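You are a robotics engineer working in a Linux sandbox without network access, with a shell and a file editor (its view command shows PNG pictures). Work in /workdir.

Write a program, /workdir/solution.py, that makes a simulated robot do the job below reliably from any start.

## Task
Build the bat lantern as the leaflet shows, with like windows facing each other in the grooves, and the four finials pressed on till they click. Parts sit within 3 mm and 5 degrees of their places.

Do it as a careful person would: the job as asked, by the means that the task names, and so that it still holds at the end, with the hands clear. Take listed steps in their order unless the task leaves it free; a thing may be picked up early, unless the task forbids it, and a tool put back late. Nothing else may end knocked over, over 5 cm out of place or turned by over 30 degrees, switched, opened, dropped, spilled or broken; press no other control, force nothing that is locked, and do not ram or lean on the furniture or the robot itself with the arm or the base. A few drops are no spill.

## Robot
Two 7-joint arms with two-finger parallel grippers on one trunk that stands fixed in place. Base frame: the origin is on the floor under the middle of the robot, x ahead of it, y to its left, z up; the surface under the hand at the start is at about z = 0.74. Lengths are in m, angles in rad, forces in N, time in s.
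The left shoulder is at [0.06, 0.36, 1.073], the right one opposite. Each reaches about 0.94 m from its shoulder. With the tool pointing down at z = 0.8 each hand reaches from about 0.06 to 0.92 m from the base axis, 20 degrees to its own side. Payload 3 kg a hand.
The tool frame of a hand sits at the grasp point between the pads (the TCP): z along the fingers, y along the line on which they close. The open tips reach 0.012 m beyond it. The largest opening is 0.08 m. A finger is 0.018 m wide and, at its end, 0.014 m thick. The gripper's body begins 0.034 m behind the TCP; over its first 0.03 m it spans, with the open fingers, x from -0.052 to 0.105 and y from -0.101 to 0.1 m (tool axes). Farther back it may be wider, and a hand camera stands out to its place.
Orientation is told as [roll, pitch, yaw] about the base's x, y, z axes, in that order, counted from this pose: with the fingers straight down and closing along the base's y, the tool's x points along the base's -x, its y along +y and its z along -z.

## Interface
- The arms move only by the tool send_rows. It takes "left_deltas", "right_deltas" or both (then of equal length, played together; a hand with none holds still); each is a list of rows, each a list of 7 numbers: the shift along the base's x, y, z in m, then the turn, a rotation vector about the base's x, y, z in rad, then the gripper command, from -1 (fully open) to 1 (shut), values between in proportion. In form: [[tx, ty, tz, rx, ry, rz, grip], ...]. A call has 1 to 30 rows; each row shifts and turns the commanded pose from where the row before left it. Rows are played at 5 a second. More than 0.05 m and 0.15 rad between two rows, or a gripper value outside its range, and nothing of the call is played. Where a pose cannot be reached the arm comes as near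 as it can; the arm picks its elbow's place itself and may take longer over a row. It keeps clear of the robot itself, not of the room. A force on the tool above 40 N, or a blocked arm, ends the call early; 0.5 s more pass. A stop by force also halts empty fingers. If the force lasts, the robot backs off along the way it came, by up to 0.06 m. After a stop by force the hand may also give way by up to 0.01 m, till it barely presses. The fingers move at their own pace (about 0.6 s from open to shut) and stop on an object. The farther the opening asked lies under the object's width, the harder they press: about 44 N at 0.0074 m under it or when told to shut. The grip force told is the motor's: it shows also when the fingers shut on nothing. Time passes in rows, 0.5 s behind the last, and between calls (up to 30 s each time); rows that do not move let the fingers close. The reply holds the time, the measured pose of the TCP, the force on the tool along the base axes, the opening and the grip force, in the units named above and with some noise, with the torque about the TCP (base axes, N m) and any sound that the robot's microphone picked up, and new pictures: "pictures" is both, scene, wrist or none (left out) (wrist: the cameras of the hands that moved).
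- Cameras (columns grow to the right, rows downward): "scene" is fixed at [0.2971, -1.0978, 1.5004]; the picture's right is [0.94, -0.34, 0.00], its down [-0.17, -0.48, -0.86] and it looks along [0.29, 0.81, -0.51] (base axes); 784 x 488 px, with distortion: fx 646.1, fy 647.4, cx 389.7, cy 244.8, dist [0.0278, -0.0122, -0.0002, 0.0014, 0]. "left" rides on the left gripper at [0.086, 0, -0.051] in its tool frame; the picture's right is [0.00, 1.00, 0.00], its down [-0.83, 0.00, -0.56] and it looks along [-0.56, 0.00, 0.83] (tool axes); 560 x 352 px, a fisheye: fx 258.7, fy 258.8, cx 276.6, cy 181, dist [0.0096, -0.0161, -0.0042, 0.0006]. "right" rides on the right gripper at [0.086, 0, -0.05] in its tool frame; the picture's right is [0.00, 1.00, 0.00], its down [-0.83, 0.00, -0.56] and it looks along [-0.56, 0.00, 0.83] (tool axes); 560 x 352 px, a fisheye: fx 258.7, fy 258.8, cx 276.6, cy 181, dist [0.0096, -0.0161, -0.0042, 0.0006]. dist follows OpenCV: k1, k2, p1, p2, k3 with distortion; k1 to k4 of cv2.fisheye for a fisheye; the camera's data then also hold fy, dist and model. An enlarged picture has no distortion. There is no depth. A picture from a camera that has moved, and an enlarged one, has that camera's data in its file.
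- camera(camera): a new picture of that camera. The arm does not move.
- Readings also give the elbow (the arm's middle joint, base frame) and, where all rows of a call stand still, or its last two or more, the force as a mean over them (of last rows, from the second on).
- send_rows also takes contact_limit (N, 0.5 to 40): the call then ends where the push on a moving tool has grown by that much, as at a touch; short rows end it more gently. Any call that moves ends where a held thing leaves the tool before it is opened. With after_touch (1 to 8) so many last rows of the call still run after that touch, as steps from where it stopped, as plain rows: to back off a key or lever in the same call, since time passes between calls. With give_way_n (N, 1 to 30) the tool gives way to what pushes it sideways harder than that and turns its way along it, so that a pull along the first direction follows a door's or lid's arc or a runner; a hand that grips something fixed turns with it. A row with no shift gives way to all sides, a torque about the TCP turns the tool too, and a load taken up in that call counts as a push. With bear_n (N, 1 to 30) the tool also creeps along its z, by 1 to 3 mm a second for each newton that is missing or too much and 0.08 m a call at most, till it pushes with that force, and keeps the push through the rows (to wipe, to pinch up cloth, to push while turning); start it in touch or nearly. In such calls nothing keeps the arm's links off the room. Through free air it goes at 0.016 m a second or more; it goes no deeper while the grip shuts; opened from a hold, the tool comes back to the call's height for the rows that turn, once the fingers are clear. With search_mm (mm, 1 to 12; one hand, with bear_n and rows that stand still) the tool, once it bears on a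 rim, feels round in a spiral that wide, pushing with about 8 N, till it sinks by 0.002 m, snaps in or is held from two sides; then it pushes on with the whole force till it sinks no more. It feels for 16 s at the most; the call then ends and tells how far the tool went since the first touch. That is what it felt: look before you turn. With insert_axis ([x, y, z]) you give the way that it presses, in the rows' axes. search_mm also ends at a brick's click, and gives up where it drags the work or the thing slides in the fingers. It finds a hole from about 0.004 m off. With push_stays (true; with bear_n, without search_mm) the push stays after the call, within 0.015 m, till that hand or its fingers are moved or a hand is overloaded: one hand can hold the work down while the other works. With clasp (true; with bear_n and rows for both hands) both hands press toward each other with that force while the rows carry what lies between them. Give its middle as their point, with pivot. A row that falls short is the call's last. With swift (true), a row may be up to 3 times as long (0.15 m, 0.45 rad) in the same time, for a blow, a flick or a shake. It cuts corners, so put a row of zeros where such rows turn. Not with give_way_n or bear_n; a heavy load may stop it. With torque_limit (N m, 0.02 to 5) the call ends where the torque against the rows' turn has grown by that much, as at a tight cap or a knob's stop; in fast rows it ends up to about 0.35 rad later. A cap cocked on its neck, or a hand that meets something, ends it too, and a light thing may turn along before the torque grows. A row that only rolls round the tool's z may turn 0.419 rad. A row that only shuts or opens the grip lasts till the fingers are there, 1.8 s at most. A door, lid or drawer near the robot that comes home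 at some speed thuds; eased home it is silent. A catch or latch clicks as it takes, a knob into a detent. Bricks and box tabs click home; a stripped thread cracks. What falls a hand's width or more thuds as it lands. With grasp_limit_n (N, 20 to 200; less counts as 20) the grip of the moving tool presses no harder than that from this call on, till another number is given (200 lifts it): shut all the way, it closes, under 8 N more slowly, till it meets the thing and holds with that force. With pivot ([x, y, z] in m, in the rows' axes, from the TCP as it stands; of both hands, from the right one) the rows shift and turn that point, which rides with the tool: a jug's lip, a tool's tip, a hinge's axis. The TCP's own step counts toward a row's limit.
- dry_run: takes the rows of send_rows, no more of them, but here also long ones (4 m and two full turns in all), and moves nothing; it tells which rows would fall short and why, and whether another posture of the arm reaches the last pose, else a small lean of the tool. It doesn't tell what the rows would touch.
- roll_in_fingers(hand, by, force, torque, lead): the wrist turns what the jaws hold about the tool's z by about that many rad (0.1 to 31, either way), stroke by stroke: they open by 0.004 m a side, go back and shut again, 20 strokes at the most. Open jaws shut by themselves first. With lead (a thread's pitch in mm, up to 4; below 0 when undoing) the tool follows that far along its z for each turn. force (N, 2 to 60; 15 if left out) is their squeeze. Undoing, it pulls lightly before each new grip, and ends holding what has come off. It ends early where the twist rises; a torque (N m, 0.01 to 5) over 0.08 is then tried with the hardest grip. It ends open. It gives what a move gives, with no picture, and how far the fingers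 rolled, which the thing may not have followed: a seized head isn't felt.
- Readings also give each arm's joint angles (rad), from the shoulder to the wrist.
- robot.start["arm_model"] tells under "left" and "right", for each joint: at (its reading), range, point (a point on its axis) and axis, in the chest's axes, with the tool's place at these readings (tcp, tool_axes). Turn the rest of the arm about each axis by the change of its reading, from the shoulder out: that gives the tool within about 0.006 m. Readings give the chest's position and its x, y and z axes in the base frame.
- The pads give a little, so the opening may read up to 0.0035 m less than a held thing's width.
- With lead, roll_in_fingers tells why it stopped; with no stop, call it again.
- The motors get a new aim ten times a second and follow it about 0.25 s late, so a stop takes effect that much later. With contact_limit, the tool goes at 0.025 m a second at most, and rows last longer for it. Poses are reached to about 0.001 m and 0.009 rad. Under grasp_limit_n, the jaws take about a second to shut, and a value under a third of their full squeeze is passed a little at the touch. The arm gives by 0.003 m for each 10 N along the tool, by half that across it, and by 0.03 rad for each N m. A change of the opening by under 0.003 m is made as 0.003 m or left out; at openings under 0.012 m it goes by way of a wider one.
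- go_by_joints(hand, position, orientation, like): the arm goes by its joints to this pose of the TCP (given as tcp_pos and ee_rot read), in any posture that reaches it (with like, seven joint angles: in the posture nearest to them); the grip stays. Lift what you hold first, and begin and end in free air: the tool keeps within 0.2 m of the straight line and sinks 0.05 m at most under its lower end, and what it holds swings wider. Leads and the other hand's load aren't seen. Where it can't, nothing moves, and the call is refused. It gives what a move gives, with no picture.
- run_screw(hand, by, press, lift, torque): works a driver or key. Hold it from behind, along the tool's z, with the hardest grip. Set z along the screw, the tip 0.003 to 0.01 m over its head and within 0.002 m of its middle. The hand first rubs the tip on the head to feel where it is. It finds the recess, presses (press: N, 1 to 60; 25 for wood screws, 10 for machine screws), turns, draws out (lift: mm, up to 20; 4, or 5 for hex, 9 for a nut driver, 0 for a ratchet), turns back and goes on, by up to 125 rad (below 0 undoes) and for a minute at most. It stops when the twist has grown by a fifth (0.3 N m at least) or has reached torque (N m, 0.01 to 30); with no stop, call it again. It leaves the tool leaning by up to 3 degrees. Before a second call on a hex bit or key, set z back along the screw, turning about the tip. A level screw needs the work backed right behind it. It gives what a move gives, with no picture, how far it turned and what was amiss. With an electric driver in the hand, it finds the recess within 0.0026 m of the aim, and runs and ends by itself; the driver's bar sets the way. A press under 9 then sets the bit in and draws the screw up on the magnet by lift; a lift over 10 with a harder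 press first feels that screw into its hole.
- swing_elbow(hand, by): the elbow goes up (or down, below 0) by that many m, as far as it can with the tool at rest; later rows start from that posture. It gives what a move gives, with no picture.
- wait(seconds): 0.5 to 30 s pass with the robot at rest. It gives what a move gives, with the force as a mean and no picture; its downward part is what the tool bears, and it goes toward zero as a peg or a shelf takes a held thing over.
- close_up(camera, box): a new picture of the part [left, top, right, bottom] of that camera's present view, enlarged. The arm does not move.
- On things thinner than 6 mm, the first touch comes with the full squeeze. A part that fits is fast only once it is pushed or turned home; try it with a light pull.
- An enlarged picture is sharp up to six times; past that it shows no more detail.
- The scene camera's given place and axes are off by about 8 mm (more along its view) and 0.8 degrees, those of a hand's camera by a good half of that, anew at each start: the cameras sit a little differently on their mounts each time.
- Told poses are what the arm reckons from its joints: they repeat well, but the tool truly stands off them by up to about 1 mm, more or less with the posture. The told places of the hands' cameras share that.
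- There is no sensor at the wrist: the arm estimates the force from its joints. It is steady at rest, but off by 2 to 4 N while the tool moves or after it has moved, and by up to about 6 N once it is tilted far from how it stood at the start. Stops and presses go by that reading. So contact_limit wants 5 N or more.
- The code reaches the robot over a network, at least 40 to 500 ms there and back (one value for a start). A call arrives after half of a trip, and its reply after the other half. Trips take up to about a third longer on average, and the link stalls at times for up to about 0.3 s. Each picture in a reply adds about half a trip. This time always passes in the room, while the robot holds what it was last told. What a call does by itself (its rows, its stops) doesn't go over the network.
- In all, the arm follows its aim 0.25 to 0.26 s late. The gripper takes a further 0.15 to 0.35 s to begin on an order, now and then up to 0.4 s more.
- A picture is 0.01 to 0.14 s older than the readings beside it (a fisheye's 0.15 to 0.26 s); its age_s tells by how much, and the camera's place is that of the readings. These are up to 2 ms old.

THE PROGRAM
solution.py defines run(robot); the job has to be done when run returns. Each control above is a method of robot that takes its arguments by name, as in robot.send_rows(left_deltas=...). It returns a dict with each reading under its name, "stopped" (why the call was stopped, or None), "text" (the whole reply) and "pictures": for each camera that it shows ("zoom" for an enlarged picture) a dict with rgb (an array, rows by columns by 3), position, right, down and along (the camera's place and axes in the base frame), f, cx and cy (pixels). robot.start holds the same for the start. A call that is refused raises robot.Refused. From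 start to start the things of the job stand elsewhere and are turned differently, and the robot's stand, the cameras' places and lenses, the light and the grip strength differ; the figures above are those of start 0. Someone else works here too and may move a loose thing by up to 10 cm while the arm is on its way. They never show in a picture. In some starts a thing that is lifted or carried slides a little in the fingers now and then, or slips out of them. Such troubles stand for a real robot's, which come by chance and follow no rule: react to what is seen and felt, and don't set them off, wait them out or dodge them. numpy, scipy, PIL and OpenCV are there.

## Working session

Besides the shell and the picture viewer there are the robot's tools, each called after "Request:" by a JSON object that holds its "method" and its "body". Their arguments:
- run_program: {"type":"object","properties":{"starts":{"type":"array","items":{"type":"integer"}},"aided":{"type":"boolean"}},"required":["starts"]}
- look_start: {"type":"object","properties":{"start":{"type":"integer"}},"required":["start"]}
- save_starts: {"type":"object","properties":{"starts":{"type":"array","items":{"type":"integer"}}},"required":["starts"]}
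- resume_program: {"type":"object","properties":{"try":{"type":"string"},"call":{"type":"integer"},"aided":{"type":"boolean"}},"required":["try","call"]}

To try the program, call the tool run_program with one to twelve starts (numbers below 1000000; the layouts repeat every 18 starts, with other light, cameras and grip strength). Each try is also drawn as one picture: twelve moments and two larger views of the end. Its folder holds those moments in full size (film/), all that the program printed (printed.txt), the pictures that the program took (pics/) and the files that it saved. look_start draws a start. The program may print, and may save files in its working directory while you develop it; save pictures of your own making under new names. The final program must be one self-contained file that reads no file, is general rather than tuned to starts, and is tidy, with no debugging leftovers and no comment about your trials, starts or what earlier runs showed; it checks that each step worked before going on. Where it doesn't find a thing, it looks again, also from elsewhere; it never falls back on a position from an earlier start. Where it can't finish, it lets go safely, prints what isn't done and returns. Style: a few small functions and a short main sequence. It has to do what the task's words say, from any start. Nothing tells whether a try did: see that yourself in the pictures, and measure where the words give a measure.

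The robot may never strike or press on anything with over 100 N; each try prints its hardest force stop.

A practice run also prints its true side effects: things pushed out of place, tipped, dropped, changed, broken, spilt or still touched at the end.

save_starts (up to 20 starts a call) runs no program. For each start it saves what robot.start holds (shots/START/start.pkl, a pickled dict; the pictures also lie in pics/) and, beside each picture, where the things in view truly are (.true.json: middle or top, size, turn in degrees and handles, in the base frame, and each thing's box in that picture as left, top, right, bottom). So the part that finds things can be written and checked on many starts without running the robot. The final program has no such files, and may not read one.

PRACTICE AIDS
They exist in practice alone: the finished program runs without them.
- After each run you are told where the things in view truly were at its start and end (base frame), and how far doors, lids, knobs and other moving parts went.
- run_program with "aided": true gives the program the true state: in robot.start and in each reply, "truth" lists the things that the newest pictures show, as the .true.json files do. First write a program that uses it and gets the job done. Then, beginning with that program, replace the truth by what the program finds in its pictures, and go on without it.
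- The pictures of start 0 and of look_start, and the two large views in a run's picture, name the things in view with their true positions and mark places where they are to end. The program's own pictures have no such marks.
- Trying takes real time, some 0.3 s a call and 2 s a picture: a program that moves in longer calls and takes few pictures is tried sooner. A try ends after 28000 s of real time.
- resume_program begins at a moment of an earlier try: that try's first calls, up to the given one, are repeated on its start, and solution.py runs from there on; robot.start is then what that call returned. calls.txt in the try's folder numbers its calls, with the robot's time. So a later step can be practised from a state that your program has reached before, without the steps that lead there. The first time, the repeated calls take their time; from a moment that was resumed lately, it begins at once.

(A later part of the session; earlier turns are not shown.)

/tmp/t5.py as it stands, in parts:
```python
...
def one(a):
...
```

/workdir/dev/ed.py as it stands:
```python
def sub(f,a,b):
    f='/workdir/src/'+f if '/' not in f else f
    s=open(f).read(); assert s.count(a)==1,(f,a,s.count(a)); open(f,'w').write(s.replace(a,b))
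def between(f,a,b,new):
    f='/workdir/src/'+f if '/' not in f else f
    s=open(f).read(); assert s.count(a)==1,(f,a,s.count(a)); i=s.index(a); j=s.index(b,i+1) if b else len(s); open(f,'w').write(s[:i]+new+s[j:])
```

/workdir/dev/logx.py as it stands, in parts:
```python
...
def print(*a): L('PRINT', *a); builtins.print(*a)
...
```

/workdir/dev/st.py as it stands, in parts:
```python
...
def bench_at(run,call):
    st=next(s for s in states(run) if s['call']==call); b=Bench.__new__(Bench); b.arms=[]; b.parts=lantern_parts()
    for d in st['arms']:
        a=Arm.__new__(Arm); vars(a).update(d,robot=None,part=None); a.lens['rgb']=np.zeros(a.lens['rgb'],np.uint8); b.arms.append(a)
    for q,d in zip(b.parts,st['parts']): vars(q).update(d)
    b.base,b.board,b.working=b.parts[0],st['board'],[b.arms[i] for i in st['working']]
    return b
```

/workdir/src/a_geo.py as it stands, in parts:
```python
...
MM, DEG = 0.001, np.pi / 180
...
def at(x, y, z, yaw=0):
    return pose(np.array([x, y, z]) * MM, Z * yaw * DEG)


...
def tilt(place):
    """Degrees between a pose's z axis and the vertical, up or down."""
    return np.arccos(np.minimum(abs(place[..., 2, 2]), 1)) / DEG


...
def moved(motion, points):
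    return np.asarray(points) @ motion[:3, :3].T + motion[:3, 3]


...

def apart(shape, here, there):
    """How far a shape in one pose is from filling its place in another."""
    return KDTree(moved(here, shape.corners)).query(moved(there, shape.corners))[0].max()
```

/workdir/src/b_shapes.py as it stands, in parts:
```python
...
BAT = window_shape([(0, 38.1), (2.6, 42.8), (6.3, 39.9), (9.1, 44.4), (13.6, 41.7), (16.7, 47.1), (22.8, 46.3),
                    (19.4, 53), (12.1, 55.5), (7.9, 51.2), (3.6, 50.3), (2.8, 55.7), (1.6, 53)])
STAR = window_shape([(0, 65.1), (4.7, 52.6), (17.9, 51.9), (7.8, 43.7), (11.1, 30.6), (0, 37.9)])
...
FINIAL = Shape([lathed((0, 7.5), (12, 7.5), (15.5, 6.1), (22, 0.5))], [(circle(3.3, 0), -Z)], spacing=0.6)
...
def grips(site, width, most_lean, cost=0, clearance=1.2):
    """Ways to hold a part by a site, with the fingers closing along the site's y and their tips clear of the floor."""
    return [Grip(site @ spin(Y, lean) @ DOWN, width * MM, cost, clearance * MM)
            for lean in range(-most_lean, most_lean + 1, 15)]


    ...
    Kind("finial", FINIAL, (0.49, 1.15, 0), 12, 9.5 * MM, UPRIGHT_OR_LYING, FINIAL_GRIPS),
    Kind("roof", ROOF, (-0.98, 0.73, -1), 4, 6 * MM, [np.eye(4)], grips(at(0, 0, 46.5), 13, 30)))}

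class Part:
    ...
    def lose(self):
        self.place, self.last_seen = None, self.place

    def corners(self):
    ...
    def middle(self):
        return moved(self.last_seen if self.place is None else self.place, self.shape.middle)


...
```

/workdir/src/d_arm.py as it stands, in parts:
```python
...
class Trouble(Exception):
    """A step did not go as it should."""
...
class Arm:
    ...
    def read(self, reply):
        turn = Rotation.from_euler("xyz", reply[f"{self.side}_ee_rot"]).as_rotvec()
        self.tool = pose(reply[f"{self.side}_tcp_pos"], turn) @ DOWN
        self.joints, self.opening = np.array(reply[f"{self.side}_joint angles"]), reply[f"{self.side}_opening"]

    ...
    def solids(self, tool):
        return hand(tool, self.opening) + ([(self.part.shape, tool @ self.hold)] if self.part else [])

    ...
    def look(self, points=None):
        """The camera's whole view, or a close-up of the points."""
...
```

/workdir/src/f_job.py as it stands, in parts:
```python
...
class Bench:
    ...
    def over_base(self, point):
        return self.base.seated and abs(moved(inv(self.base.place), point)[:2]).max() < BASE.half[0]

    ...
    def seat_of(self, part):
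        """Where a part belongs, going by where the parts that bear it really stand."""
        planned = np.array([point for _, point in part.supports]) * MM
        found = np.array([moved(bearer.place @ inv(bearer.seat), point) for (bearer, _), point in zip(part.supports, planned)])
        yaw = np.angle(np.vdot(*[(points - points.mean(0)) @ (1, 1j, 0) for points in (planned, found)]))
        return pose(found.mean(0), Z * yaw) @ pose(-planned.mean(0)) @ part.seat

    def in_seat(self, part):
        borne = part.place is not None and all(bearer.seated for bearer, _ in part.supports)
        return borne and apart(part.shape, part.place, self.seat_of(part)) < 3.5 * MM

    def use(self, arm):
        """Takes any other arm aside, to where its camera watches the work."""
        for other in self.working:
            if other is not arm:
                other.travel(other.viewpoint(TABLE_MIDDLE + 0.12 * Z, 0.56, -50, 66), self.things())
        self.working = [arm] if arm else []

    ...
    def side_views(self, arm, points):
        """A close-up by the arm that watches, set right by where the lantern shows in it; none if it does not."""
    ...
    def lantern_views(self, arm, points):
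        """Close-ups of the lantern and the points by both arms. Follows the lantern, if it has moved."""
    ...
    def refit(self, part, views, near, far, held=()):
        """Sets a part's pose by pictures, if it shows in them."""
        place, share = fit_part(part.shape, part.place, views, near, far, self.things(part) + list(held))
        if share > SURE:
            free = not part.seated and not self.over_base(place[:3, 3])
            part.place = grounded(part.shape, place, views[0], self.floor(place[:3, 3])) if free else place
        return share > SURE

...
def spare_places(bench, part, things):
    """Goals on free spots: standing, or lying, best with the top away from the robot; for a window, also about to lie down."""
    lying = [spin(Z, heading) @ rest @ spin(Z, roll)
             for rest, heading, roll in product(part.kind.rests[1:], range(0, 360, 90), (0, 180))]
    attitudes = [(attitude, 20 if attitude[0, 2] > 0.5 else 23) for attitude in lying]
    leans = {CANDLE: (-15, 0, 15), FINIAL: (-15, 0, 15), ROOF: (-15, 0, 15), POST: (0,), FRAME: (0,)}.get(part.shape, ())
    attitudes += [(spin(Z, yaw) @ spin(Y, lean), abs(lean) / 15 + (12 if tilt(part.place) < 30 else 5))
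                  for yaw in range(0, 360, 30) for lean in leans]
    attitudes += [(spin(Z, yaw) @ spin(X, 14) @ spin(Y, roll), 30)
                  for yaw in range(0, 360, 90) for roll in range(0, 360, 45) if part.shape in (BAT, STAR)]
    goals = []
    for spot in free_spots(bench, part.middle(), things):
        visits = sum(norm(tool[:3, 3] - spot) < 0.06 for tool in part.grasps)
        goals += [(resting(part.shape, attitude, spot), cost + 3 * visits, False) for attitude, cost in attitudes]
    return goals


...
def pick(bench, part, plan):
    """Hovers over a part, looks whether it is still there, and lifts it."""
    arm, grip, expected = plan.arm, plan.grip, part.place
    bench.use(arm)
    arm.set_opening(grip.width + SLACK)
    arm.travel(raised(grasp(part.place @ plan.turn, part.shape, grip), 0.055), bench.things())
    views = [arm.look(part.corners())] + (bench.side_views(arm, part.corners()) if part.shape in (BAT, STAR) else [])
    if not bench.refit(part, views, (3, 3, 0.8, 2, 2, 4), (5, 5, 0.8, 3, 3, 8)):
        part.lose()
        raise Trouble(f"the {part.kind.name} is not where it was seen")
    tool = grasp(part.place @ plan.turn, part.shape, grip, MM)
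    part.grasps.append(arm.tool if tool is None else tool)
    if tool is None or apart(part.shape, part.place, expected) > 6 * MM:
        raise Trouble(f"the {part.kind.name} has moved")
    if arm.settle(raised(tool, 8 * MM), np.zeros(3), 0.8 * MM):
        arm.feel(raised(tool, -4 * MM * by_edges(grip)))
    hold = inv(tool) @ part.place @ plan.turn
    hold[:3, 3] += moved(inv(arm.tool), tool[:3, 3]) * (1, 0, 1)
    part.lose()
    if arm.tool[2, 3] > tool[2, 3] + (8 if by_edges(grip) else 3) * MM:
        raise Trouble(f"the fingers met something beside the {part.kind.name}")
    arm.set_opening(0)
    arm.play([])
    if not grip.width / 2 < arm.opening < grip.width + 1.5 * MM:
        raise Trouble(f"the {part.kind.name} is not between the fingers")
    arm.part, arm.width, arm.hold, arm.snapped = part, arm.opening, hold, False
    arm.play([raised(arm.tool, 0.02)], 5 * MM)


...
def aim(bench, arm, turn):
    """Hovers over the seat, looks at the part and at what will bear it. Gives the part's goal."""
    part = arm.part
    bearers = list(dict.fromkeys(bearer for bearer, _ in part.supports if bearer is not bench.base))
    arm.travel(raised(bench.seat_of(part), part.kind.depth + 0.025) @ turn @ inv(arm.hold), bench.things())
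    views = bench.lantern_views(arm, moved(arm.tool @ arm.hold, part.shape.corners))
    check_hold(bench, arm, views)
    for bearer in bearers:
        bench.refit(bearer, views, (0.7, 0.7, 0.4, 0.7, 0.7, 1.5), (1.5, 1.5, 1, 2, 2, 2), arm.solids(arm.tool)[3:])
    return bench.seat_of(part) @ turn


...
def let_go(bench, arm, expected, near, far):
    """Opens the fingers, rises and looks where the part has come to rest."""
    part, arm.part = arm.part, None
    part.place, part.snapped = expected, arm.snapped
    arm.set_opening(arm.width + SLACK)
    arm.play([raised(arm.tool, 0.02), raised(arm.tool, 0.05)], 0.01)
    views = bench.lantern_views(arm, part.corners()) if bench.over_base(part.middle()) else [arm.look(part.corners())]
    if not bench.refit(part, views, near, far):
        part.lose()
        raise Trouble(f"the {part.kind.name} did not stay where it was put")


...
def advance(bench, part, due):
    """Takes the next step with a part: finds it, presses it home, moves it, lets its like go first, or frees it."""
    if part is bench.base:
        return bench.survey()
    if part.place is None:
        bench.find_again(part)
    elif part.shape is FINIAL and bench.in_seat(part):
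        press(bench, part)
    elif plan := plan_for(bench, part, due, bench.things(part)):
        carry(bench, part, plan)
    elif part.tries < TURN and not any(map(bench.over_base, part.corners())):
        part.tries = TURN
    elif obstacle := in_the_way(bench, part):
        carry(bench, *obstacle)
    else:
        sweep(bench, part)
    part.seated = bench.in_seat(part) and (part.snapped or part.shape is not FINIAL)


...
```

```bash
cd /workdir && cat > /tmp/e.py <<'EOF'
exec(open('/workdir/dev/ed.py').read())
sub('b_shapes.py','grips(at(0, 0, 46.5), 13, 30)))}','grips(at(0, 0, 46.5), 13, 90)))}')
sub('f_job.py','ROOF: (-15, 0, 15)','ROOF: range(-30, 31, 15)')
between('a_geo.py','def apart(',None,'''def offsets(shape, here, there):
    """How a shape's corners in one pose lie off the nearest of its corners in another."""
    corners, targets = moved(here, shape.corners), moved(there, shape.corners)
    return corners - targets[KDTree(targets).query(corners)[1]]


def apart(shape, here, there):
    return norm(offsets(shape, here, there), axis=1).max()
''')
between('f_job.py','    def in_seat(self','    def use(','''    def in_seat(self, part):
        """A part that has missed its seat stands at least 6 mm too high, or further aside than that."""
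        if part.place is None or not all(bearer.seated for bearer, _ in part.supports):
            return False
        off = offsets(part.shape, part.place, self.seat_of(part))
        return off[:, 2].max() < 3.5 * MM and norm(off, axis=1).max() < 7 * MM

''')
sub('f_job.py','''    part.seated = bench.in_seat(part) and (part.snapped or part.shape is not FINIAL)
''','''    if part.snapped if part.shape is FINIAL else bench.in_seat(part):
        part.place, part.seated = bench.seat_of(part), True
''')
sub('f_job.py','''    if not bench.refit(part, views, near, far):
        part.lose()
        raise Trouble(f"the {part.kind.name} did not stay''','''    if not bench.refit(part, views, near, far) and not part.snapped:
        part.lose()
        raise Trouble(f"the {part.kind.name} did not stay''')
sub('f_job.py','''        bench.refit(bearer, views, (0.7, 0.7, 0.4, 0.7, 0.7, 1.5), (1.5, 1.5, 1, 2, 2, 2), arm.solids(arm.tool)[3:])
''','''        shows = bench.refit(bearer, views, (0.7, 0.7, 0.4, 0.7, 0.7, 1.5), (1.5, 1.5, 1, 2, 2, 2), arm.solids(arm.tool)[3:])
        if not shows and part.shape in (BAT, STAR):
            bearer.lose()
            raise Trouble("a post has left its socket")
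''')
sub('b_shapes.py','''        self.place, self.last_seen = None, self.place
''','''        self.place, self.last_seen, self.seated = None, self.place, False
''')
sub('f_job.py','''    views = [arm.look(part.corners())] + (bench.side_views(arm, part.corners()) if part.shape in (BAT, STAR) else [])
''','''    if bench.over_base(part.middle()):
        views = bench.lantern_views(arm, part.corners())
    else:
        views = [arm.look(part.corners())] + (bench.side_views(arm, part.corners()) if part.shape in (BAT, STAR) else [])
''')
EOF
python3 /tmp/e.py; grep -n "snap" runs/020_start6[0-4]/log.txt | grep -v "play" | head -12 | cut -c1-150; cat > /tmp/t10.py <<'EOF'
exec(open('/tmp/t5.py').read().split("import re")[0])
for c in (577,598,754):
  try:
    b=bench_at('020_start61',c); p=b.parts[15]; print(tilt(p.place),p.place[2,2],np.round(p.middle(),3)); print(one(('020_start61',c,15)))
  except Exception as e: print(c,e)
EOF
python3 /tmp/t10.py;  grep -E "best_sweep|PRINT|plan_for" runs/020_start61/log.txt | grep -v NONE | tail -14 | cut -c1-140
```

```text
runs/020_start60/log.txt:292: 654.9       TEXT ['heard: snap']
runs/020_start60/log.txt:338: 778.9       TEXT ['heard: snap']
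runs/020_start60/log.txt:366: 859.5       TEXT ['heard: snap']
runs/020_start60/log.txt:416: 997.9       TEXT ['heard: snap']
runs/020_start61/log.txt:261: 612.0       TEXT ['heard: snap']
runs/020_start61/log.txt:298: 728.6       TEXT ['heard: snap']
runs/020_start61/log.txt:326: 813.4       TEXT ['heard: snap']
runs/020_start61/log.txt:412:1070.5       TEXT ['heard: snap']
runs/020_start62/log.txt:316: 810.4       TEXT ['heard: snap']
runs/020_start62/log.txt:355: 917.5       TEXT ['heard: snap']
runs/020_start62/log.txt:383: 997.1       TEXT ['heard: snap']
runs/020_start62/log.txt:428:1142.2       TEXT ['heard: snap']
577 'NoneType' object is not subscriptable
598 'NoneType' object is not subscriptable
754 'NoneType' object is not subscriptable
 998.2   -> plan_for finial w15 left -70/45>-90/-30 aside cost 14.4 goal [467.0, -97.0, 742.0]
1028.4   -> plan_for finial w15 right 31/0>34/0 seat cost 3.9 goal [610.0, 25.0, 860.0]
1074.5   -> plan_for roof w13 right 53/-8>4/0 seat cost 2.7 goal [654.0, -12.0, 854.0]
1098.4 PRINT the roof was let fall
1482.2   -> best_sweep right [683.2, -80.5, 832.1] rpy[180.0, 45.0, -90.0] pull [-0.0, -120.0, 0.0]
1621.2   -> best_sweep right [662.7, -93.3, 817.6] rpy[-180.0, 15.0, -90.0] pull [-72.4, -19.4, 0.0]
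1718.2   -> best_sweep right [615.5, -110.0, 808.1] rpy[-180.0, 15.0, -90.0] pull [-90.0, 0.0, 0.0]
1789.1   -> best_sweep right [601.7, -110.0, 808.2] rpy[-180.0, 15.0, -90.0] pull [-75.0, 0.0, 0.0]
1860.0   -> best_sweep right [589.9, -110.2, 806.6] rpy[-180.0, 0.0, -150.0] pull [-120.0, 0.0, 0.0]
1920.9   -> best_sweep right [473.0, -103.7, 800.7] rpy[-180.0, 0.0, -150.0] pull [-45.0, 0.0, 0.0]
1991.8   -> best_sweep right [441.8, -108.4, 800.6] rpy[-180.0, 0.0, -150.0] pull [-45.0, 0.0, 0.0]
2062.8   -> best_sweep left [419.9, -120.1, 800.6] rpy[180.0, 0.0, 150.0] pull [-45.0, 0.0, 0.0]
2108.0   -> best_sweep left [390.0, -131.8, 800.5] rpy[180.0, 0.0, 150.0] pull [-45.0, 0.0, 0.0]
2150.3 PRINT Not done: roof
```

```bash
cd /workdir; ls; ls dev; wc -l src/*.py; cat dev/mk.sh; cat src/a_geo.py src/b_shapes.py
```

```text
dev
pics
runs
shots
solution.py
src
start0
M0.pkl
c1.py
drop.py
e1.py
e2.py
e3.py
e4.py
e5.py
e6.py
e7.py
e8.py
ed.py
fa.sh
fl.py
lib0.py
logx.py
mk.sh
mont.py
old
p1.py
p2.py
p3.py
resume.py
sl.sh
sl2.sh
st.py
t1.py
t10.py
t11.py
t2.py
t3.py
t4.py
t5.py
t6.py
t7.py
t8.py
t9.py
vis.py
  178 src/a_geo.py
  120 src/b_shapes.py
  228 src/c_see.py
  198 src/d_arm.py
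  177 src/e_plan.py
  504 src/f_job.py
 1405 total
#!/bin/bash
# mk.sh [suffix files]
cd /workdir; cat src/[a-f]_*.py "$@" > solution.py; python3 -c "import ast;ast.parse(open('solution.py').read())"; wc -l solution.py
"""Builds the bat lantern: candle, posts, windows, top frame, finials, roof.

Every part is found by fitting its shape to the edges in the hand cameras' pictures. Grasps are
planned against what was found, and each part is aimed by sight, felt home and then looked at.
Poses are 4 x 4 matrices in the base frame; shapes are written in mm.
"""
from collections import namedtuple
from contextlib import suppress
from copy import copy
from functools import cache
from itertools import chain, islice, product, takewhile

import cv2
import numpy as np
from numpy.linalg import inv, norm
from scipy.optimize import least_squares
from scipy.spatial import ConvexHull, KDTree
from scipy.spatial.transform import Rotation

MM, DEG = 0.001, np.pi / 180
X, Y, Z = np.eye(3)
RANDOM = np.random.default_rng(1)
TABLE_MIDDLE = np.array([0.66, 0, 0.746])


# ---------------------------------------------------------------- geometry

def pose(shift=(0, 0, 0), turn=(0, 0, 0)):
    """The rigid motion that turns by a rotation vector and then shifts."""
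    motion = np.eye(4)
    motion[:3, :3] = cv2.Rodrigues(np.array(turn, float))[0]
    motion[:3, 3] = shift
    return motion


def spin(axis, degrees):
    return pose(turn=axis * degrees * DEG)


def at(x, y, z, yaw=0):
    return pose(np.array([x, y, z]) * MM, Z * yaw * DEG)


def raised(place, height):
    return pose(Z * height) @ place


def tilt(place):
    """Degrees between a pose's z axis and the vertical, up or down."""
    return np.arccos(np.minimum(abs(place[..., 2, 2]), 1)) / DEG


def yaw_of(place):
    return np.arctan2(place[1, 0], place[0, 0]) / DEG


def moved(motion, points):
    return np.asarray(points) @ motion[:3, :3].T + motion[:3, 3]


def step_between(start, goal):
    """Shift and rotation vector, along the base axes, that lead from one pose to another."""
    turn = Rotation.from_matrix(goal[:3, :3] @ start[:3, :3].T).as_rotvec()
    return np.r_[goal[:3, 3] - start[:3, 3], turn]


def unit(vectors):
    return vectors / np.maximum(norm(vectors, axis=-1, keepdims=True), 1e-12)


def rectangle(half_x, half_y, z, x=0, y=0):
    return np.array([(x + i * half_x, y + j * half_y, z) for i, j in zip((1, -1, -1, 1, 1), (1, 1, -1, -1, 1))])


def circle(radius, z, x=0, y=0):
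    angles = np.arange(0, 361, 15) * DEG
    return np.c_[x + radius * np.cos(angles), y + radius * np.sin(angles), np.full(25, z)]


def block(half_x, half_y, low, high, x=0, y=0):
    return np.r_[rectangle(half_x, half_y, low, x, y), rectangle(half_x, half_y, high, x, y)]


def lathed(*profile):
    return np.concatenate([circle(radius, z) for z, radius in profile])


def hull_edges(hull):
    """Each edge of a convex body as its two ends and the normals of its two faces."""
    for face, (triangle, neighbours) in enumerate(zip(hull.simplices, hull.neighbors)):
        for corner, other in zip(triangle, neighbours):
            normals = hull.equations[[face, other], :3]
            if other > face and normals[0] @ normals[1] < 0.9999:
                yield (*hull.points[triangle[triangle != corner]], *normals)


class Shape:
    """A rigid thing made of convex bodies, with lines (points, normal) marked on their faces."""

    def __init__(self, bodies, marks=(), spacing=1.2):
        hulls = [ConvexHull(body * MM) for body in bodies]
        self.bodies = [np.unique(hull.equations.round(6), axis=0) for hull in hulls]
        edges = [edge for hull in hulls for edge in hull_edges(hull)]
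        edges += [(a * MM, b * MM, normal, normal)
                  for outline, normal in marks for a, b in zip(outline, outline[1:])]
        edges = np.array(edges)
        self.corners = np.unique(edges[:, :2].reshape(-1, 3).round(6), axis=0)
        counts = np.ceil(norm(edges[:, 1] - edges[:, 0], axis=1) / (spacing * MM)).astype(int)
        shares = np.concatenate([(np.arange(count) + 0.5) / count for count in counts])
        edges = np.repeat(edges, counts, axis=0)
        self.points = edges[:, 0] + shares[:, None] * (edges[:, 1] - edges[:, 0])
        self.tangents, self.normals = unit(edges[:, 1] - edges[:, 0]), edges[:, 2:]
        bend = (edges[:, 2] * edges[:, 3]).sum(1)
        self.drawn = (bend < 0.7) | (bend > 0.9999)
        cells = np.round(self.points / (4 * MM))
        self.cloud = np.r_[self.corners, self.points[np.unique(cells, axis=0, return_index=True)[1]]]
        self.middle = (self.corners.min(0) + self.corners.max(0)) / 2
        self.half = self.corners.max(0) - self.middle
        self.radius = norm(self.corners - self.middle, axis=1).max()

    def distance(self, points):
        """How far points lie outside the shape, never overrated; below zero inside."""
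        return np.min([(points @ body[:, :3].T + body[:, 3]).max(1) for body in self.bodies], axis=0)

    def hides(self, points, eye, margin=-0.2 * MM):
        """Which of the points the shape, grown by the margin, hides from an eye."""
        hidden = np.zeros(len(points), bool)
        for body in self.bodies:
            height = points @ body[:, :3].T + body[:, 3] - margin
            climb = (eye - points) @ body[:, :3].T
            crossing = -height / np.where(abs(climb) < 1e-12, 1e-12, climb)
            enters = np.where(climb < 0, crossing, 0).max(1).clip(0)
            leaves = np.where(climb >= 0, crossing, 1).min(1).clip(None, 1)
            hidden |= enters < leaves
        return hidden


def joined(things):
    """One shape, to be seen in pictures, that is made of several (shape, pose)."""
    whole = copy(things[0][0])
    whole.bodies = [body @ inv(place) for shape, place in things for body in shape.bodies]
    whole.points = np.concatenate([moved(place, shape.points) for shape, place in things])
    whole.tangents = np.concatenate([shape.tangents @ place[:3, :3].T for shape, place in things])
    whole.normals = np.concatenate([shape.normals @ place[:3, :3].T for shape, place in things])
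    whole.drawn = np.concatenate([shape.drawn for shape, _ in things])
    whole.radius = norm(whole.points - whole.middle, axis=1).max()
    return whole


def gap(solids, things, least=0.03):
    """The least distance between two lists of (shape, pose), up to a limit."""
    for (solid, here), (thing, there) in product(solids, things):
        relative = inv(there) @ here
        if norm(moved(relative, solid.middle) - thing.middle) < solid.radius + thing.radius + least:
            for shape, points in ((thing, moved(relative, solid.cloud)), (solid, moved(inv(relative), thing.cloud))):
                near = (abs(points - shape.middle) < shape.half + least).all(1)
                least = shape.distance(points[near]).min(initial=least) if near.any() else least
    return least


def lowest(solids):
    return min(moved(place, shape.corners)[:, 2].min() for shape, place in solids)


def resting(shape, attitude, spot):
    """The pose of a shape that is turned like the attitude, with its middle over a spot and its lowest point level with it."""
    place = pose(spot - moved(attitude, shape.middle)) @ attitude
    return raised(place, spot[2] - lowest([(shape, place)]))


def offsets(shape, here, there):
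    """How a shape's corners in one pose lie off the nearest of its corners in another."""
    corners, targets = moved(here, shape.corners), moved(there, shape.corners)
    return corners - targets[KDTree(targets).query(corners)[1]]


def apart(shape, here, there):
    return norm(offsets(shape, here, there), axis=1).max()


# ---------------------------------------------------------------- the kit

CORNERS = [(40, -40), (40, 40), (-40, -40), (-40, 40)]
SOCKETS = [(-10, 165), (65, 165), (-10, 235), (65, 235)]
STANDS = [(40, -150), (110, -150), (40, -260), (110, -260)]
DOWN, LYING = spin(Y, 180), spin(Y, 90)


def window_shape(half_figure):
    figure = half_figure + [(-x, z) for x, z in half_figure[::-1] if x]
    pane = [(x * 18.1 + 8 * np.cos(a), 45 + z * 28.4 + 8 * np.sin(a))
            for quarter, (x, z) in enumerate(((1, 1), (-1, 1), (-1, -1), (1, -1)))
            for a in (quarter * 90 + np.arange(0, 91, 30)) * DEG]
    return Shape([block(34.5, 1.5, 0, 90)], [(np.array([(x, depth * side, z) for x, z in line + line[:1]]), Y * side)
                                             for line, depth in ((pane, 0.45), (figure, 0.75)) for side in (1, -1)])


def post_shape():
    groove = np.array([(9, y, z) for y, z in ((-2.1, 100.5), (-2.1, 9.5), (2.1, 9.5), (2.1, 100.5))])
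    marks = [(moved(turn, outline), moved(turn, normal)) for turn in (spin(Z, a) for a in range(0, 360, 90))
             for outline, normal in ((groove, X), (rectangle(2, 2.1, 100.5, 7)[:4], Z))]
    return Shape([block(5, 5, 0, 9.5), block(9, 9, 9.5, 100.5), lathed((100.5, 3), (114.5, 3), (116, 1.5))], marks)


def frame_shape():
    """The top frame is seen as one slab with marks, and it is in the way as four bars."""
    frame = Shape([block(52, 52, -3, 3)], [(outline, Z * side) for side in (1, -1) for outline in
                                           [rectangle(29, 29, 3 * side)] + [circle(3.4, 3 * side, *xy) for xy in CORNERS]])
    frame.bodies = Shape([moved(spin(Z, a), block(11.5, 52, -3, 3, 40.5)) for a in range(0, 360, 90)]).bodies
    return frame


BASE = Shape([block(56, 56, 0, 16)], [(circle(15.6, 16), Z)] + [(rectangle(5.3, 5.3, 16, *xy), Z) for xy in CORNERS])
CANDLE = Shape([lathed((0, 15), (38.5, 15), (40, 13.5)), lathed((39, 2), (43.5, 3.9), (46, 4.3), (52, 3.1), (59, 0.2))])
POST = post_shape()
BAT = window_shape([(0, 38.1), (2.6, 42.8), (6.3, 39.9), (9.1, 44.4), (13.6, 41.7), (16.7, 47.1), (22.8, 46.3),
                    (19.4, 53), (12.1, 55.5), (7.9, 51.2), (3.6, 50.3), (2.8, 55.7), (1.6, 53)])
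STAR = window_shape([(0, 65.1), (4.7, 52.6), (17.9, 51.9), (7.8, 43.7), (11.1, 30.6), (0, 37.9)])
FRAME = frame_shape()
FINIAL = Shape([lathed((0, 7.5), (12, 7.5), (15.5, 6.1), (22, 0.5))], [(circle(3.3, 0), -Z)], spacing=0.6)
ROOF = Shape([block(28.1, 28.1, 0, 6), np.r_[block(33, 33, 6, 7.2), rectangle(6.7, 6.7, 35.4)],
              lathed((35.4, 6.5), (49, 6.5), (51, 4.8))])
BOARD = Shape([block(11.2, 11.2, 0, 9, *xy) for xy in SOCKETS] + [block(8, 40.8, 0, 12, *xy) for xy in STANDS]
              + [block(59, 4, 0, 9, -60, y) for y in (-128, -172)], [(rectangle(260, 360, 0, 120), Z)], spacing=3)
BACKDROP = Shape([np.r_[rectangle(100, 212, 0, 278), rectangle(5, 212, 262, 333)], block(10, 600, 0, 600, 395)], spacing=8)

Grip = namedtuple("Grip", "site width cost clearance")
Kind = namedtuple("Kind", "name shape tint turns depth rests grips")


def grips(site, width, most_lean, cost=0, clearance=1.2):
    """Ways to hold a part by a site, with the fingers closing along the site's y and their tips clear of the floor."""
    return [Grip(site @ spin(Y, lean) @ DOWN, width * MM, cost, clearance * MM)
            for lean in range(-most_lean, most_lean + 1, 15)]


def askew_site(shape, degrees):
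    """The site between the two spots where the pads meet a lying shape that is turned against them."""
    turn = spin(X, degrees) @ LYING
    reach = shape.corners @ turn[:3, 1]
    return pose(np.mean([shape.corners[abs(reach - end) < 0.6 * MM].mean(0) for end in (reach.min(), reach.max())], 0)) @ turn


POST_GRIPS = [grip for z, cost in ((89, 0), (75, 4), (60, 4), (42, 6), (25, 6))
              for grip in grips(at(0, 0, z), 18, 120, cost) + grips(at(7, 0, z) @ LYING, 18, 30, cost + 10, clearance=11)]
WINDOW_GRIPS = grips(at(0, 0, 79), 3, 15) + [grip for z, cost in ((80, 2), (62, 5), (40, 8), (15, 8))
                                             for grip in grips(at(0, 0, z, 90), 69, 135, cost, clearance=0)]
WINDOW_GRIPS += [grip for x, z, side in ((0, 83, 0), (26, 81, 45), (28, 60, 90), (28, 30, 90), (26, 9, 135), (0, 7, 180))
                 for grip in grips(at(x, 0, z) @ spin(Y, side), 3, 45, 10)]
FINIAL_GRIPS = grips(at(0, 0, 10.5), 15, 105) + [grip for askew, cost in ((15, 5), (30, 12), (45, 12), (60, 3), (75, 3), (90, 3))
                                                 for turn in {askew, 180 - askew, 180 + askew, 360 - askew}
                                                 for grip in grips(askew_site(FINIAL, turn), 23, 30, cost)]
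UPRIGHT_OR_LYING = [np.eye(4), LYING]
WINDOW_RESTS = [np.eye(4), spin(X, 90)]
KINDS = {kind.name: kind for kind in (
    Kind("base", BASE, (0.44, 0.38, 0.9), 4, 0, [np.eye(4)], []),
    Kind("candle", CANDLE, (0.17, 0.14, 0.9), 36, 6 * MM, UPRIGHT_OR_LYING, grips(at(0, 0, 30), 30, 90)),
    Kind("post", POST, (0.84, 0.88, -1.9), 4, 9.5 * MM, UPRIGHT_OR_LYING, POST_GRIPS),
    Kind("bat window", BAT, (1.37, 2.1, -0.8), 2, 91 * MM, WINDOW_RESTS, WINDOW_GRIPS),
    Kind("star window", STAR, (1.03, -1.7, -2), 2, 91 * MM, WINDOW_RESTS, WINDOW_GRIPS),
    Kind("top frame", FRAME, (0.44, 0.38, 0.9), 4, 15.5 * MM, [np.eye(4)],
         grips(at(0, 40.5, 0), 23, 30) + grips(at(0, 40.5, 0, 180), 23, 30)),
    Kind("finial", FINIAL, (0.49, 1.15, 0), 12, 9.5 * MM, UPRIGHT_OR_LYING, FINIAL_GRIPS),
    Kind("roof", ROOF, (-0.98, 0.73, -1), 4, 6 * MM, [np.eye(4)], grips(at(0, 0, 46.5), 13, 90)))}


class Part:
    """One piece: its seat on the base, the points of other parts that bear it, and where it is now."""

    def __init__(self, name, seat, supports=(), holder=None):
        self.kind, self.shape = KINDS[name], KINDS[name].shape
        self.seat, self.supports, self.holder = seat, supports, holder
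        self.place, self.last_seen, self.seated, self.snapped = None, None, False, False
        self.tries, self.grasps = 0, []

    def lose(self):
        self.place, self.last_seen, self.seated = None, self.place, False

    def corners(self):
        return moved(self.place, self.shape.corners)

    def middle(self):
        return moved(self.last_seen if self.place is None else self.place, self.shape.middle)


def lantern_parts():
    """All parts in the leaflet's order."""
    base = Part("base", np.eye(4))
    on_base = [(base, (*xy, 16)) for xy in CORNERS]
    posts = [Part("post", at(*xy, 6.5), on_base, at(*socket, 0)) for xy, socket in zip(CORNERS, SOCKETS)]
    windows = []
    for name, (x, y), stand in zip(["bat window"] * 2 + ["star window"] * 2, [(40, 0), (-40, 0), (0, 40), (0, -40)], STANDS):
        grooves = [(post, ((4 * u + x) / 5, (4 * v + y) / 5, 107)) for post, (u, v) in zip(posts, CORNERS) if u == x or v == y]
        windows.append(Part(name, at(x, y, 16, 90 if x else 0), grooves, at(*stand, 0, 90)))
    frame = Part("top frame", at(0, 0, 110), [(post, (*xy, 122)) for post, xy in zip(posts, CORNERS)], at(-60, -150, 12))
    on_frame = [(frame, (*xy, 113)) for xy in CORNERS]
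    return [base, Part("candle", at(0, 0, 10), on_base), *posts, *windows, frame,
            *[Part("finial", at(*xy, 113), on_frame) for xy in CORNERS], Part("roof", at(0, 0, 107), on_frame)]
```

```bash
cd /workdir; cat src/c_see.py
```

```text
# ---------------------------------------------------------------- seeing

class View:
    """A picture with the place of its camera, and what is known to block the sight in it."""

    def __init__(self, picture, mount=np.eye(4), screens=()):
        self.lens, self.screens = picture, list(screens)
        axes = np.column_stack([picture[axis] for axis in ("right", "down", "along")])
        self.told = pose(picture["position"], Rotation.from_matrix(axes).as_rotvec())
        self.camera = self.told @ mount
        self.light = cv2.GaussianBlur((np.asarray(picture["rgb"], np.float32) / 255) ** 2.2, (0, 0), 0.8) + 0.001
        self.size = np.array(self.light.shape[1::-1])
        self.cache = {}

    def pixels(self, points, camera=None):
        return lens_pixels(self.lens, moved(inv(self.camera if camera is None else camera), points))

    def sees(self, points, things):
        """Which points lie in the picture and behind none of the things, given as (shape, pose)."""
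        pixels, eye = self.pixels(points), self.camera[:3, 3]
        seen = ((pixels > 4) & (pixels < self.size - 5)).all(1)
        rays = unit(points - eye)
        seen &= rays @ self.camera[:3, 2] > 0.5
        for shape, place in self.screens + list(things):
            middle = moved(place, shape.middle) - eye
            near = seen & (norm(np.cross(rays, middle), axis=1) < shape.radius)
            if near.any():
                seen[near] = ~shape.hides(moved(inv(place), points[near]), moved(inv(place), eye))
        return seen

    def edge_maps(self, blur):
        """For eight directions across an edge, how surely there is such an edge at each pixel."""
        if blur not in self.cache:
            smooth = cv2.GaussianBlur(16 * self.light ** 0.25, (0, 0), blur / 2)
            slope_x, slope_y = (cv2.Sobel(smooth, -1, *order, scale=(1 + blur) / 12) for order in ((1, 0), (0, 1)))
            xx, xy, yy = (np.einsum("ijk,ijk->ij", *pair) for pair in
                          ((slope_x, slope_x), (slope_x, slope_y), (slope_y, slope_y)))
            maps = []
            for angle in np.arange(8) * np.pi / 8:
                across = xx * np.cos(angle) ** 2 + xy * np.sin(2 * angle) + yy * np.sin(angle) ** 2
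                sureness = (across / (xx + yy + 0.05)) ** 4
                maps.append(cv2.GaussianBlur(sureness.astype(np.float32), (0, 0), blur / 2))
            self.cache[blur] = np.array(maps)
        return self.cache[blur]


def lens_pixels(lens, points):
    """Where points, given in a camera's own axes, fall in its picture."""
    flat = points[..., :2] / np.maximum(points[..., 2:], 1e-4)
    if lens.get("model") == "fisheye":
        angle = np.arctan(norm(flat, axis=-1, keepdims=True))
        flat = unit(flat) * angle * np.polyval([*lens["dist"][::-1], 1], angle ** 2)
    elif "dist" in lens:
        flat = flat * np.polyval([lens["dist"][1], lens["dist"][0], 1], (flat ** 2).sum(-1, keepdims=True))
    return flat * (lens["f"], lens.get("fy", lens["f"])) + (lens["cx"], lens["cy"])


def sample(image, pixels):
    return cv2.remap(image, np.asarray(pixels, np.float32), None, cv2.INTER_LINEAR, borderMode=cv2.BORDER_REPLICATE)


def outline(view, shape, place, others, frame):
    """The shape's visible edge points: pixels, directions across, and pixel motion per step of the frame."""
    facing = np.einsum("ijk,ik->ij", shape.normals, unit(moved(inv(place), view.camera[:3, 3]) - shape.points))
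    chosen = np.flatnonzero((facing.min(1) * facing.max(1) < 0) | shape.drawn & (facing.max(1) > 0.12))
    hiders = [(shape, place), *others] if len(shape.bodies) > 1 else others
    chosen = chosen[view.sees(moved(place, shape.points[chosen]), hiders)]
    points = moved(place, shape.points[chosen])
    pixels = view.pixels(points)
    slopes = np.stack([view.pixels(points + 1e-5 * axis) - pixels for axis in (X, Y, Z)], axis=2) / 1e-5
    along = np.einsum("ijk,ik->ij", slopes, shape.tangents[chosen] @ place[:3, :3].T)
    turning = np.cross((points - frame[:3, 3])[:, None], slopes)
    motion = np.concatenate([slopes @ frame[:3, :3], turning @ frame[:3, :3]], axis=2)
    return pixels, unit(along[:, ::-1] * (1, -1)), motion, chosen


def edge_offsets(view, pixels, across, reach):
    """How far across each edge point the picture's edge lies, and how distinct it is (0 to 1)."""
    steps = np.arange(-reach - 1, reach + 1.01, 0.5)
    line = pixels[:, None] + steps[:, None] * across[:, None]
    along = across[:, None, ::-1] * (1, -1)
    profile = sum(sample(view.light, line + side * along) for side in (-1, 0, 1)) / 3
    slope = norm((profile[:, 2:] - profile[:, :-2]) / profile.mean(1, keepdims=True) ** 0.7, axis=2)
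    before, peak, after = slope[:, :-2], slope[:, 1:-1], slope[:, 2:]
    merit = peak * ((peak >= before) & (peak > after)) * np.exp(-(steps[2:-2] / reach) ** 2)
    best = (np.arange(len(pixels)), merit.argmax(1))
    fine = 0.25 * (after - before)[best] / np.maximum((2 * peak - before - after)[best], 1e-6)
    return steps[2:-2][best[1]] + fine.clip(-0.5, 0.5), merit[best] ** 2 / (merit[best] ** 2 + 0.025 ** 2)


def nudged(place, frame, step):
    return frame @ pose(step[:3], step[3:]) @ inv(frame) @ place


def rough_fit(shape, guess, views, spread, others, frame):
    """A random search, narrowed round by round, for the step that lays most edges on the pictures' edges."""
    step, cloud = np.zeros(6), RANDOM.normal(size=(1500, 6)) * spread
    for blur in (5, 5, 3, 3, 1.5):
        matches = [np.zeros((1, len(cloud)))]
        for view in views:
            pixels, across, motion, _ = outline(view, shape, nudged(guess, frame, step), others, frame)
            few = RANDOM.permutation(len(pixels))[:300]
            spots = (pixels[few, :, None] + motion[few] @ cloud.T).round().astype(int)
            direction = np.round(np.arctan2(across[few, 1], across[few, 0]) / np.pi * 8).astype(int) % 8
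            matches.append(view.edge_maps(blur)[direction[:, None], spots[:, 1].clip(0, view.size[1] - 1),
                                                spots[:, 0].clip(0, view.size[0] - 1)])
        scores = np.concatenate(matches).mean(0) - 0.008 * (((step + cloud) / spread) ** 2).sum(1)
        leaders = cloud[np.argsort(-scores)[:30]]
        step, leaders = step + leaders[0], leaders - leaders[0]
        cloud = np.r_[leaders, np.repeat(leaders, 20, 0) + RANDOM.normal(size=(600, 6)) * spread * blur / 20]
    return step


def fit(shape, guess, views, spread, others=(), frame=None):
    """The pose near the guess that matches the pictures best, and the share of its edges that show in them.

    The spread tells how far off the guess may be, in mm and degrees along the axes of the frame.
    """
    frame = pose(guess[:3, 3]) if frame is None else frame
    spread = np.array(spread) * np.repeat([MM, DEG], 3)
    step, shares = rough_fit(shape, guess, views, spread, others, frame), [0]
    for reach in (5, 4, 3, 3, 2, 2, 2):
        normal, pull, shares = np.diag(spread ** -2), -step / spread ** 2, []
        for view in views:
            pixels, across, motion, _ = outline(view, shape, nudged(guess, frame, step), others, frame)
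            if len(pixels) > 10:
                offsets, sureness = edge_offsets(view, pixels, across, reach)
                slopes = np.einsum("ij,ijk->ik", across, motion)
                weights = sureness * (1 - (offsets / reach) ** 2).clip(0) ** 2 * min(4, 150 / len(pixels))
                normal, pull = normal + slopes.T * weights @ slopes, pull + slopes.T * weights @ offsets
                shares += list(sureness * (abs(offsets) < 1.2))
        step = step + np.linalg.solve(normal, pull)
    place = nudged(guess, frame, step)
    return place, np.mean(shares or [0]) * (lowest([(shape, place)]) > TABLE_MIDDLE[2] - 0.012)


def best_fit(fits):
    return max(fits, key=lambda found: found[1])


def fit_near_or_far(shape, guess, views, near, far, others, frame=None):
    """Fits with a small spread, and with a large one where that matches clearly better."""
    fits = [fit(shape, guess, views, near, others, frame)]
    fits += [fit(shape, guess, views, far, others, frame) for _ in range(2) if fits[0][1] < 0.85]
    best = best_fit(fits)
    return best if best[1] > fits[0][1] + 0.06 else fits[0]


def fit_part(shape, guess, views, near, far, others, frame=None):
    """Fits a part. A fallen post or window is also tried slid along and end for end: its long edges match either way."""
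    place, share = fit_near_or_far(shape, guess, views, near, far, others, frame)
    if shape not in (POST, BAT, STAR) or tilt(place) < 30:
        return place, share
    ends = [place, place @ at(0, 0, 110 if shape is POST else 90) @ spin(X, 180)]
    return best_fit(fit(shape, end, views, (0.6, 0.6, 10, 0.6, 0.6, 1), others, end @ pose(shape.middle)) for end in ends * 3)


def tints(view, points):
    """The colours at points, as logarithms of red over green, green over blue, and green."""
    red, green, blue = np.moveaxis(np.log(sample(view.light, view.pixels(points))), -1, 0)
    return np.stack([red - green, green - blue, green], -1)


def table_field(view, things, height):
    """A grid of points over the table, and which of them the camera sees well."""
    field = np.stack(np.meshgrid(np.arange(0.3, 1.05, 0.002), np.arange(-0.6, 0.65, 0.002), [height]), -1)[:, :, 0]
    rays = unit(field - view.camera[:3, 3])
    seen = view.sees(field.reshape(-1, 3), things).reshape(field.shape[:2])
    return field, seen & (rays[..., 2] < -0.55) & (rays @ view.camera[:3, 2] > 0.65)


def mat_tint(view, height):
    """The mat's colour in this camera: it is the least red of the large areas."""
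    field, seen = table_field(view, [], height)
    colours = tints(view, field)[seen]
    low, high = np.percentile(colours[:, 0], [4, 16])
    return np.median(colours[(colours[:, 0] > low) & (colours[:, 0] < high)], axis=0)


def coloured(view, kind, points, mat):
    """Which points show a kind's colour rather than that of the mat, the wood or another kind."""
    palette = [kind.tint, (0, 0, 0), (0, 0, -1), (0.49, 0.51, 0.3), (0.49, 0.51, -0.7)] + [k.tint for k in KINDS.values()]
    colours = tints(view, points) - mat
    return np.argmin([norm((colours - tint) * (1, 1, 0.3), axis=-1) for tint in palette], axis=0) == 0


def colour_spots(view, kind, things, height, mat):
    """Points of a level plane where the picture shows a kind's colour and none of the known things."""
    field, seen = table_field(view, things, height)
    mask = (seen & coloured(view, kind, field, mat)).astype(np.uint8)
    for operation in (cv2.MORPH_OPEN, cv2.MORPH_CLOSE):
        mask = cv2.morphologyEx(mask, operation, np.ones((3, 3)))
    count, labels = cv2.connectedComponents(mask)
    spots = [field[labels == label] for label in range(1, count)]
    face = np.prod(np.sort(2 * kind.shape.half)[1:]) / 0.002 ** 2
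    return [spot.mean(0) for spot in sorted(spots, key=len, reverse=True) if 0.1 * face < len(spot) < 6 * face]


def rests_at(view, kind, spot, floor, tumbled=False):
    """Poses in which a part could stand or lie at a spot of a picture; for one that has tumbled, lean there."""
    eye, shape = view.camera[:3, 3], kind.shape
    leaning = [spin(X, lean) @ spin(Z, roll) for lean in range(20, 180, 25) for roll in range(0, 360 // kind.turns, 45)]
    for rest in leaning if tumbled else kind.rests:
        for yaw in range(0, 360 if tilt(rest) > 1 else 360 // kind.turns, 30):
            guess = spin(Z, yaw) @ rest @ pose(-shape.middle)
            height = floor - lowest([(shape, guess)])
            yield pose(eye + (spot - eye) * (height - eye[2]) / (spot[2] - eye[2])) @ guess


def best_guess(shape, guesses, views, things):
    """The fit that matches the pictures best, from any of several rough guesses, and how well it matches."""
    def about(place):
        return pose(moved(place, shape.middle))

    fits = [fit(shape, guess, views[:1], (6, 6, 1.5, 5, 5, 10), things, about(guess)) for guess in guesses]
    fits = [fit_part(shape, place, views, (2, 2, 1.5, 4, 4, 3), (7, 7, 10, 10, 10, 5), things, about(place))
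            for place, _ in sorted(fits, key=lambda found: -found[1])[:3]]
    return best_fit(fits)


def grounded(shape, place, view, floor):
    """A pose that all but rests on the floor, set level if it is a lying finial's and slid along the line of sight."""
    if shape is FINIAL and tilt(place) > 80:
        place = nudged(place, pose(moved(place, shape.middle)), np.r_[0, 0, 0, np.cross(Z, place[:3, 2]) * place[2, 2]])
    rise, ray = floor - lowest([(shape, place)]), place[:3, 3] - view.camera[:3, 3]
    return pose(ray * rise / ray[2]) @ place if -5 * MM < -rise < 3 * MM else place
```

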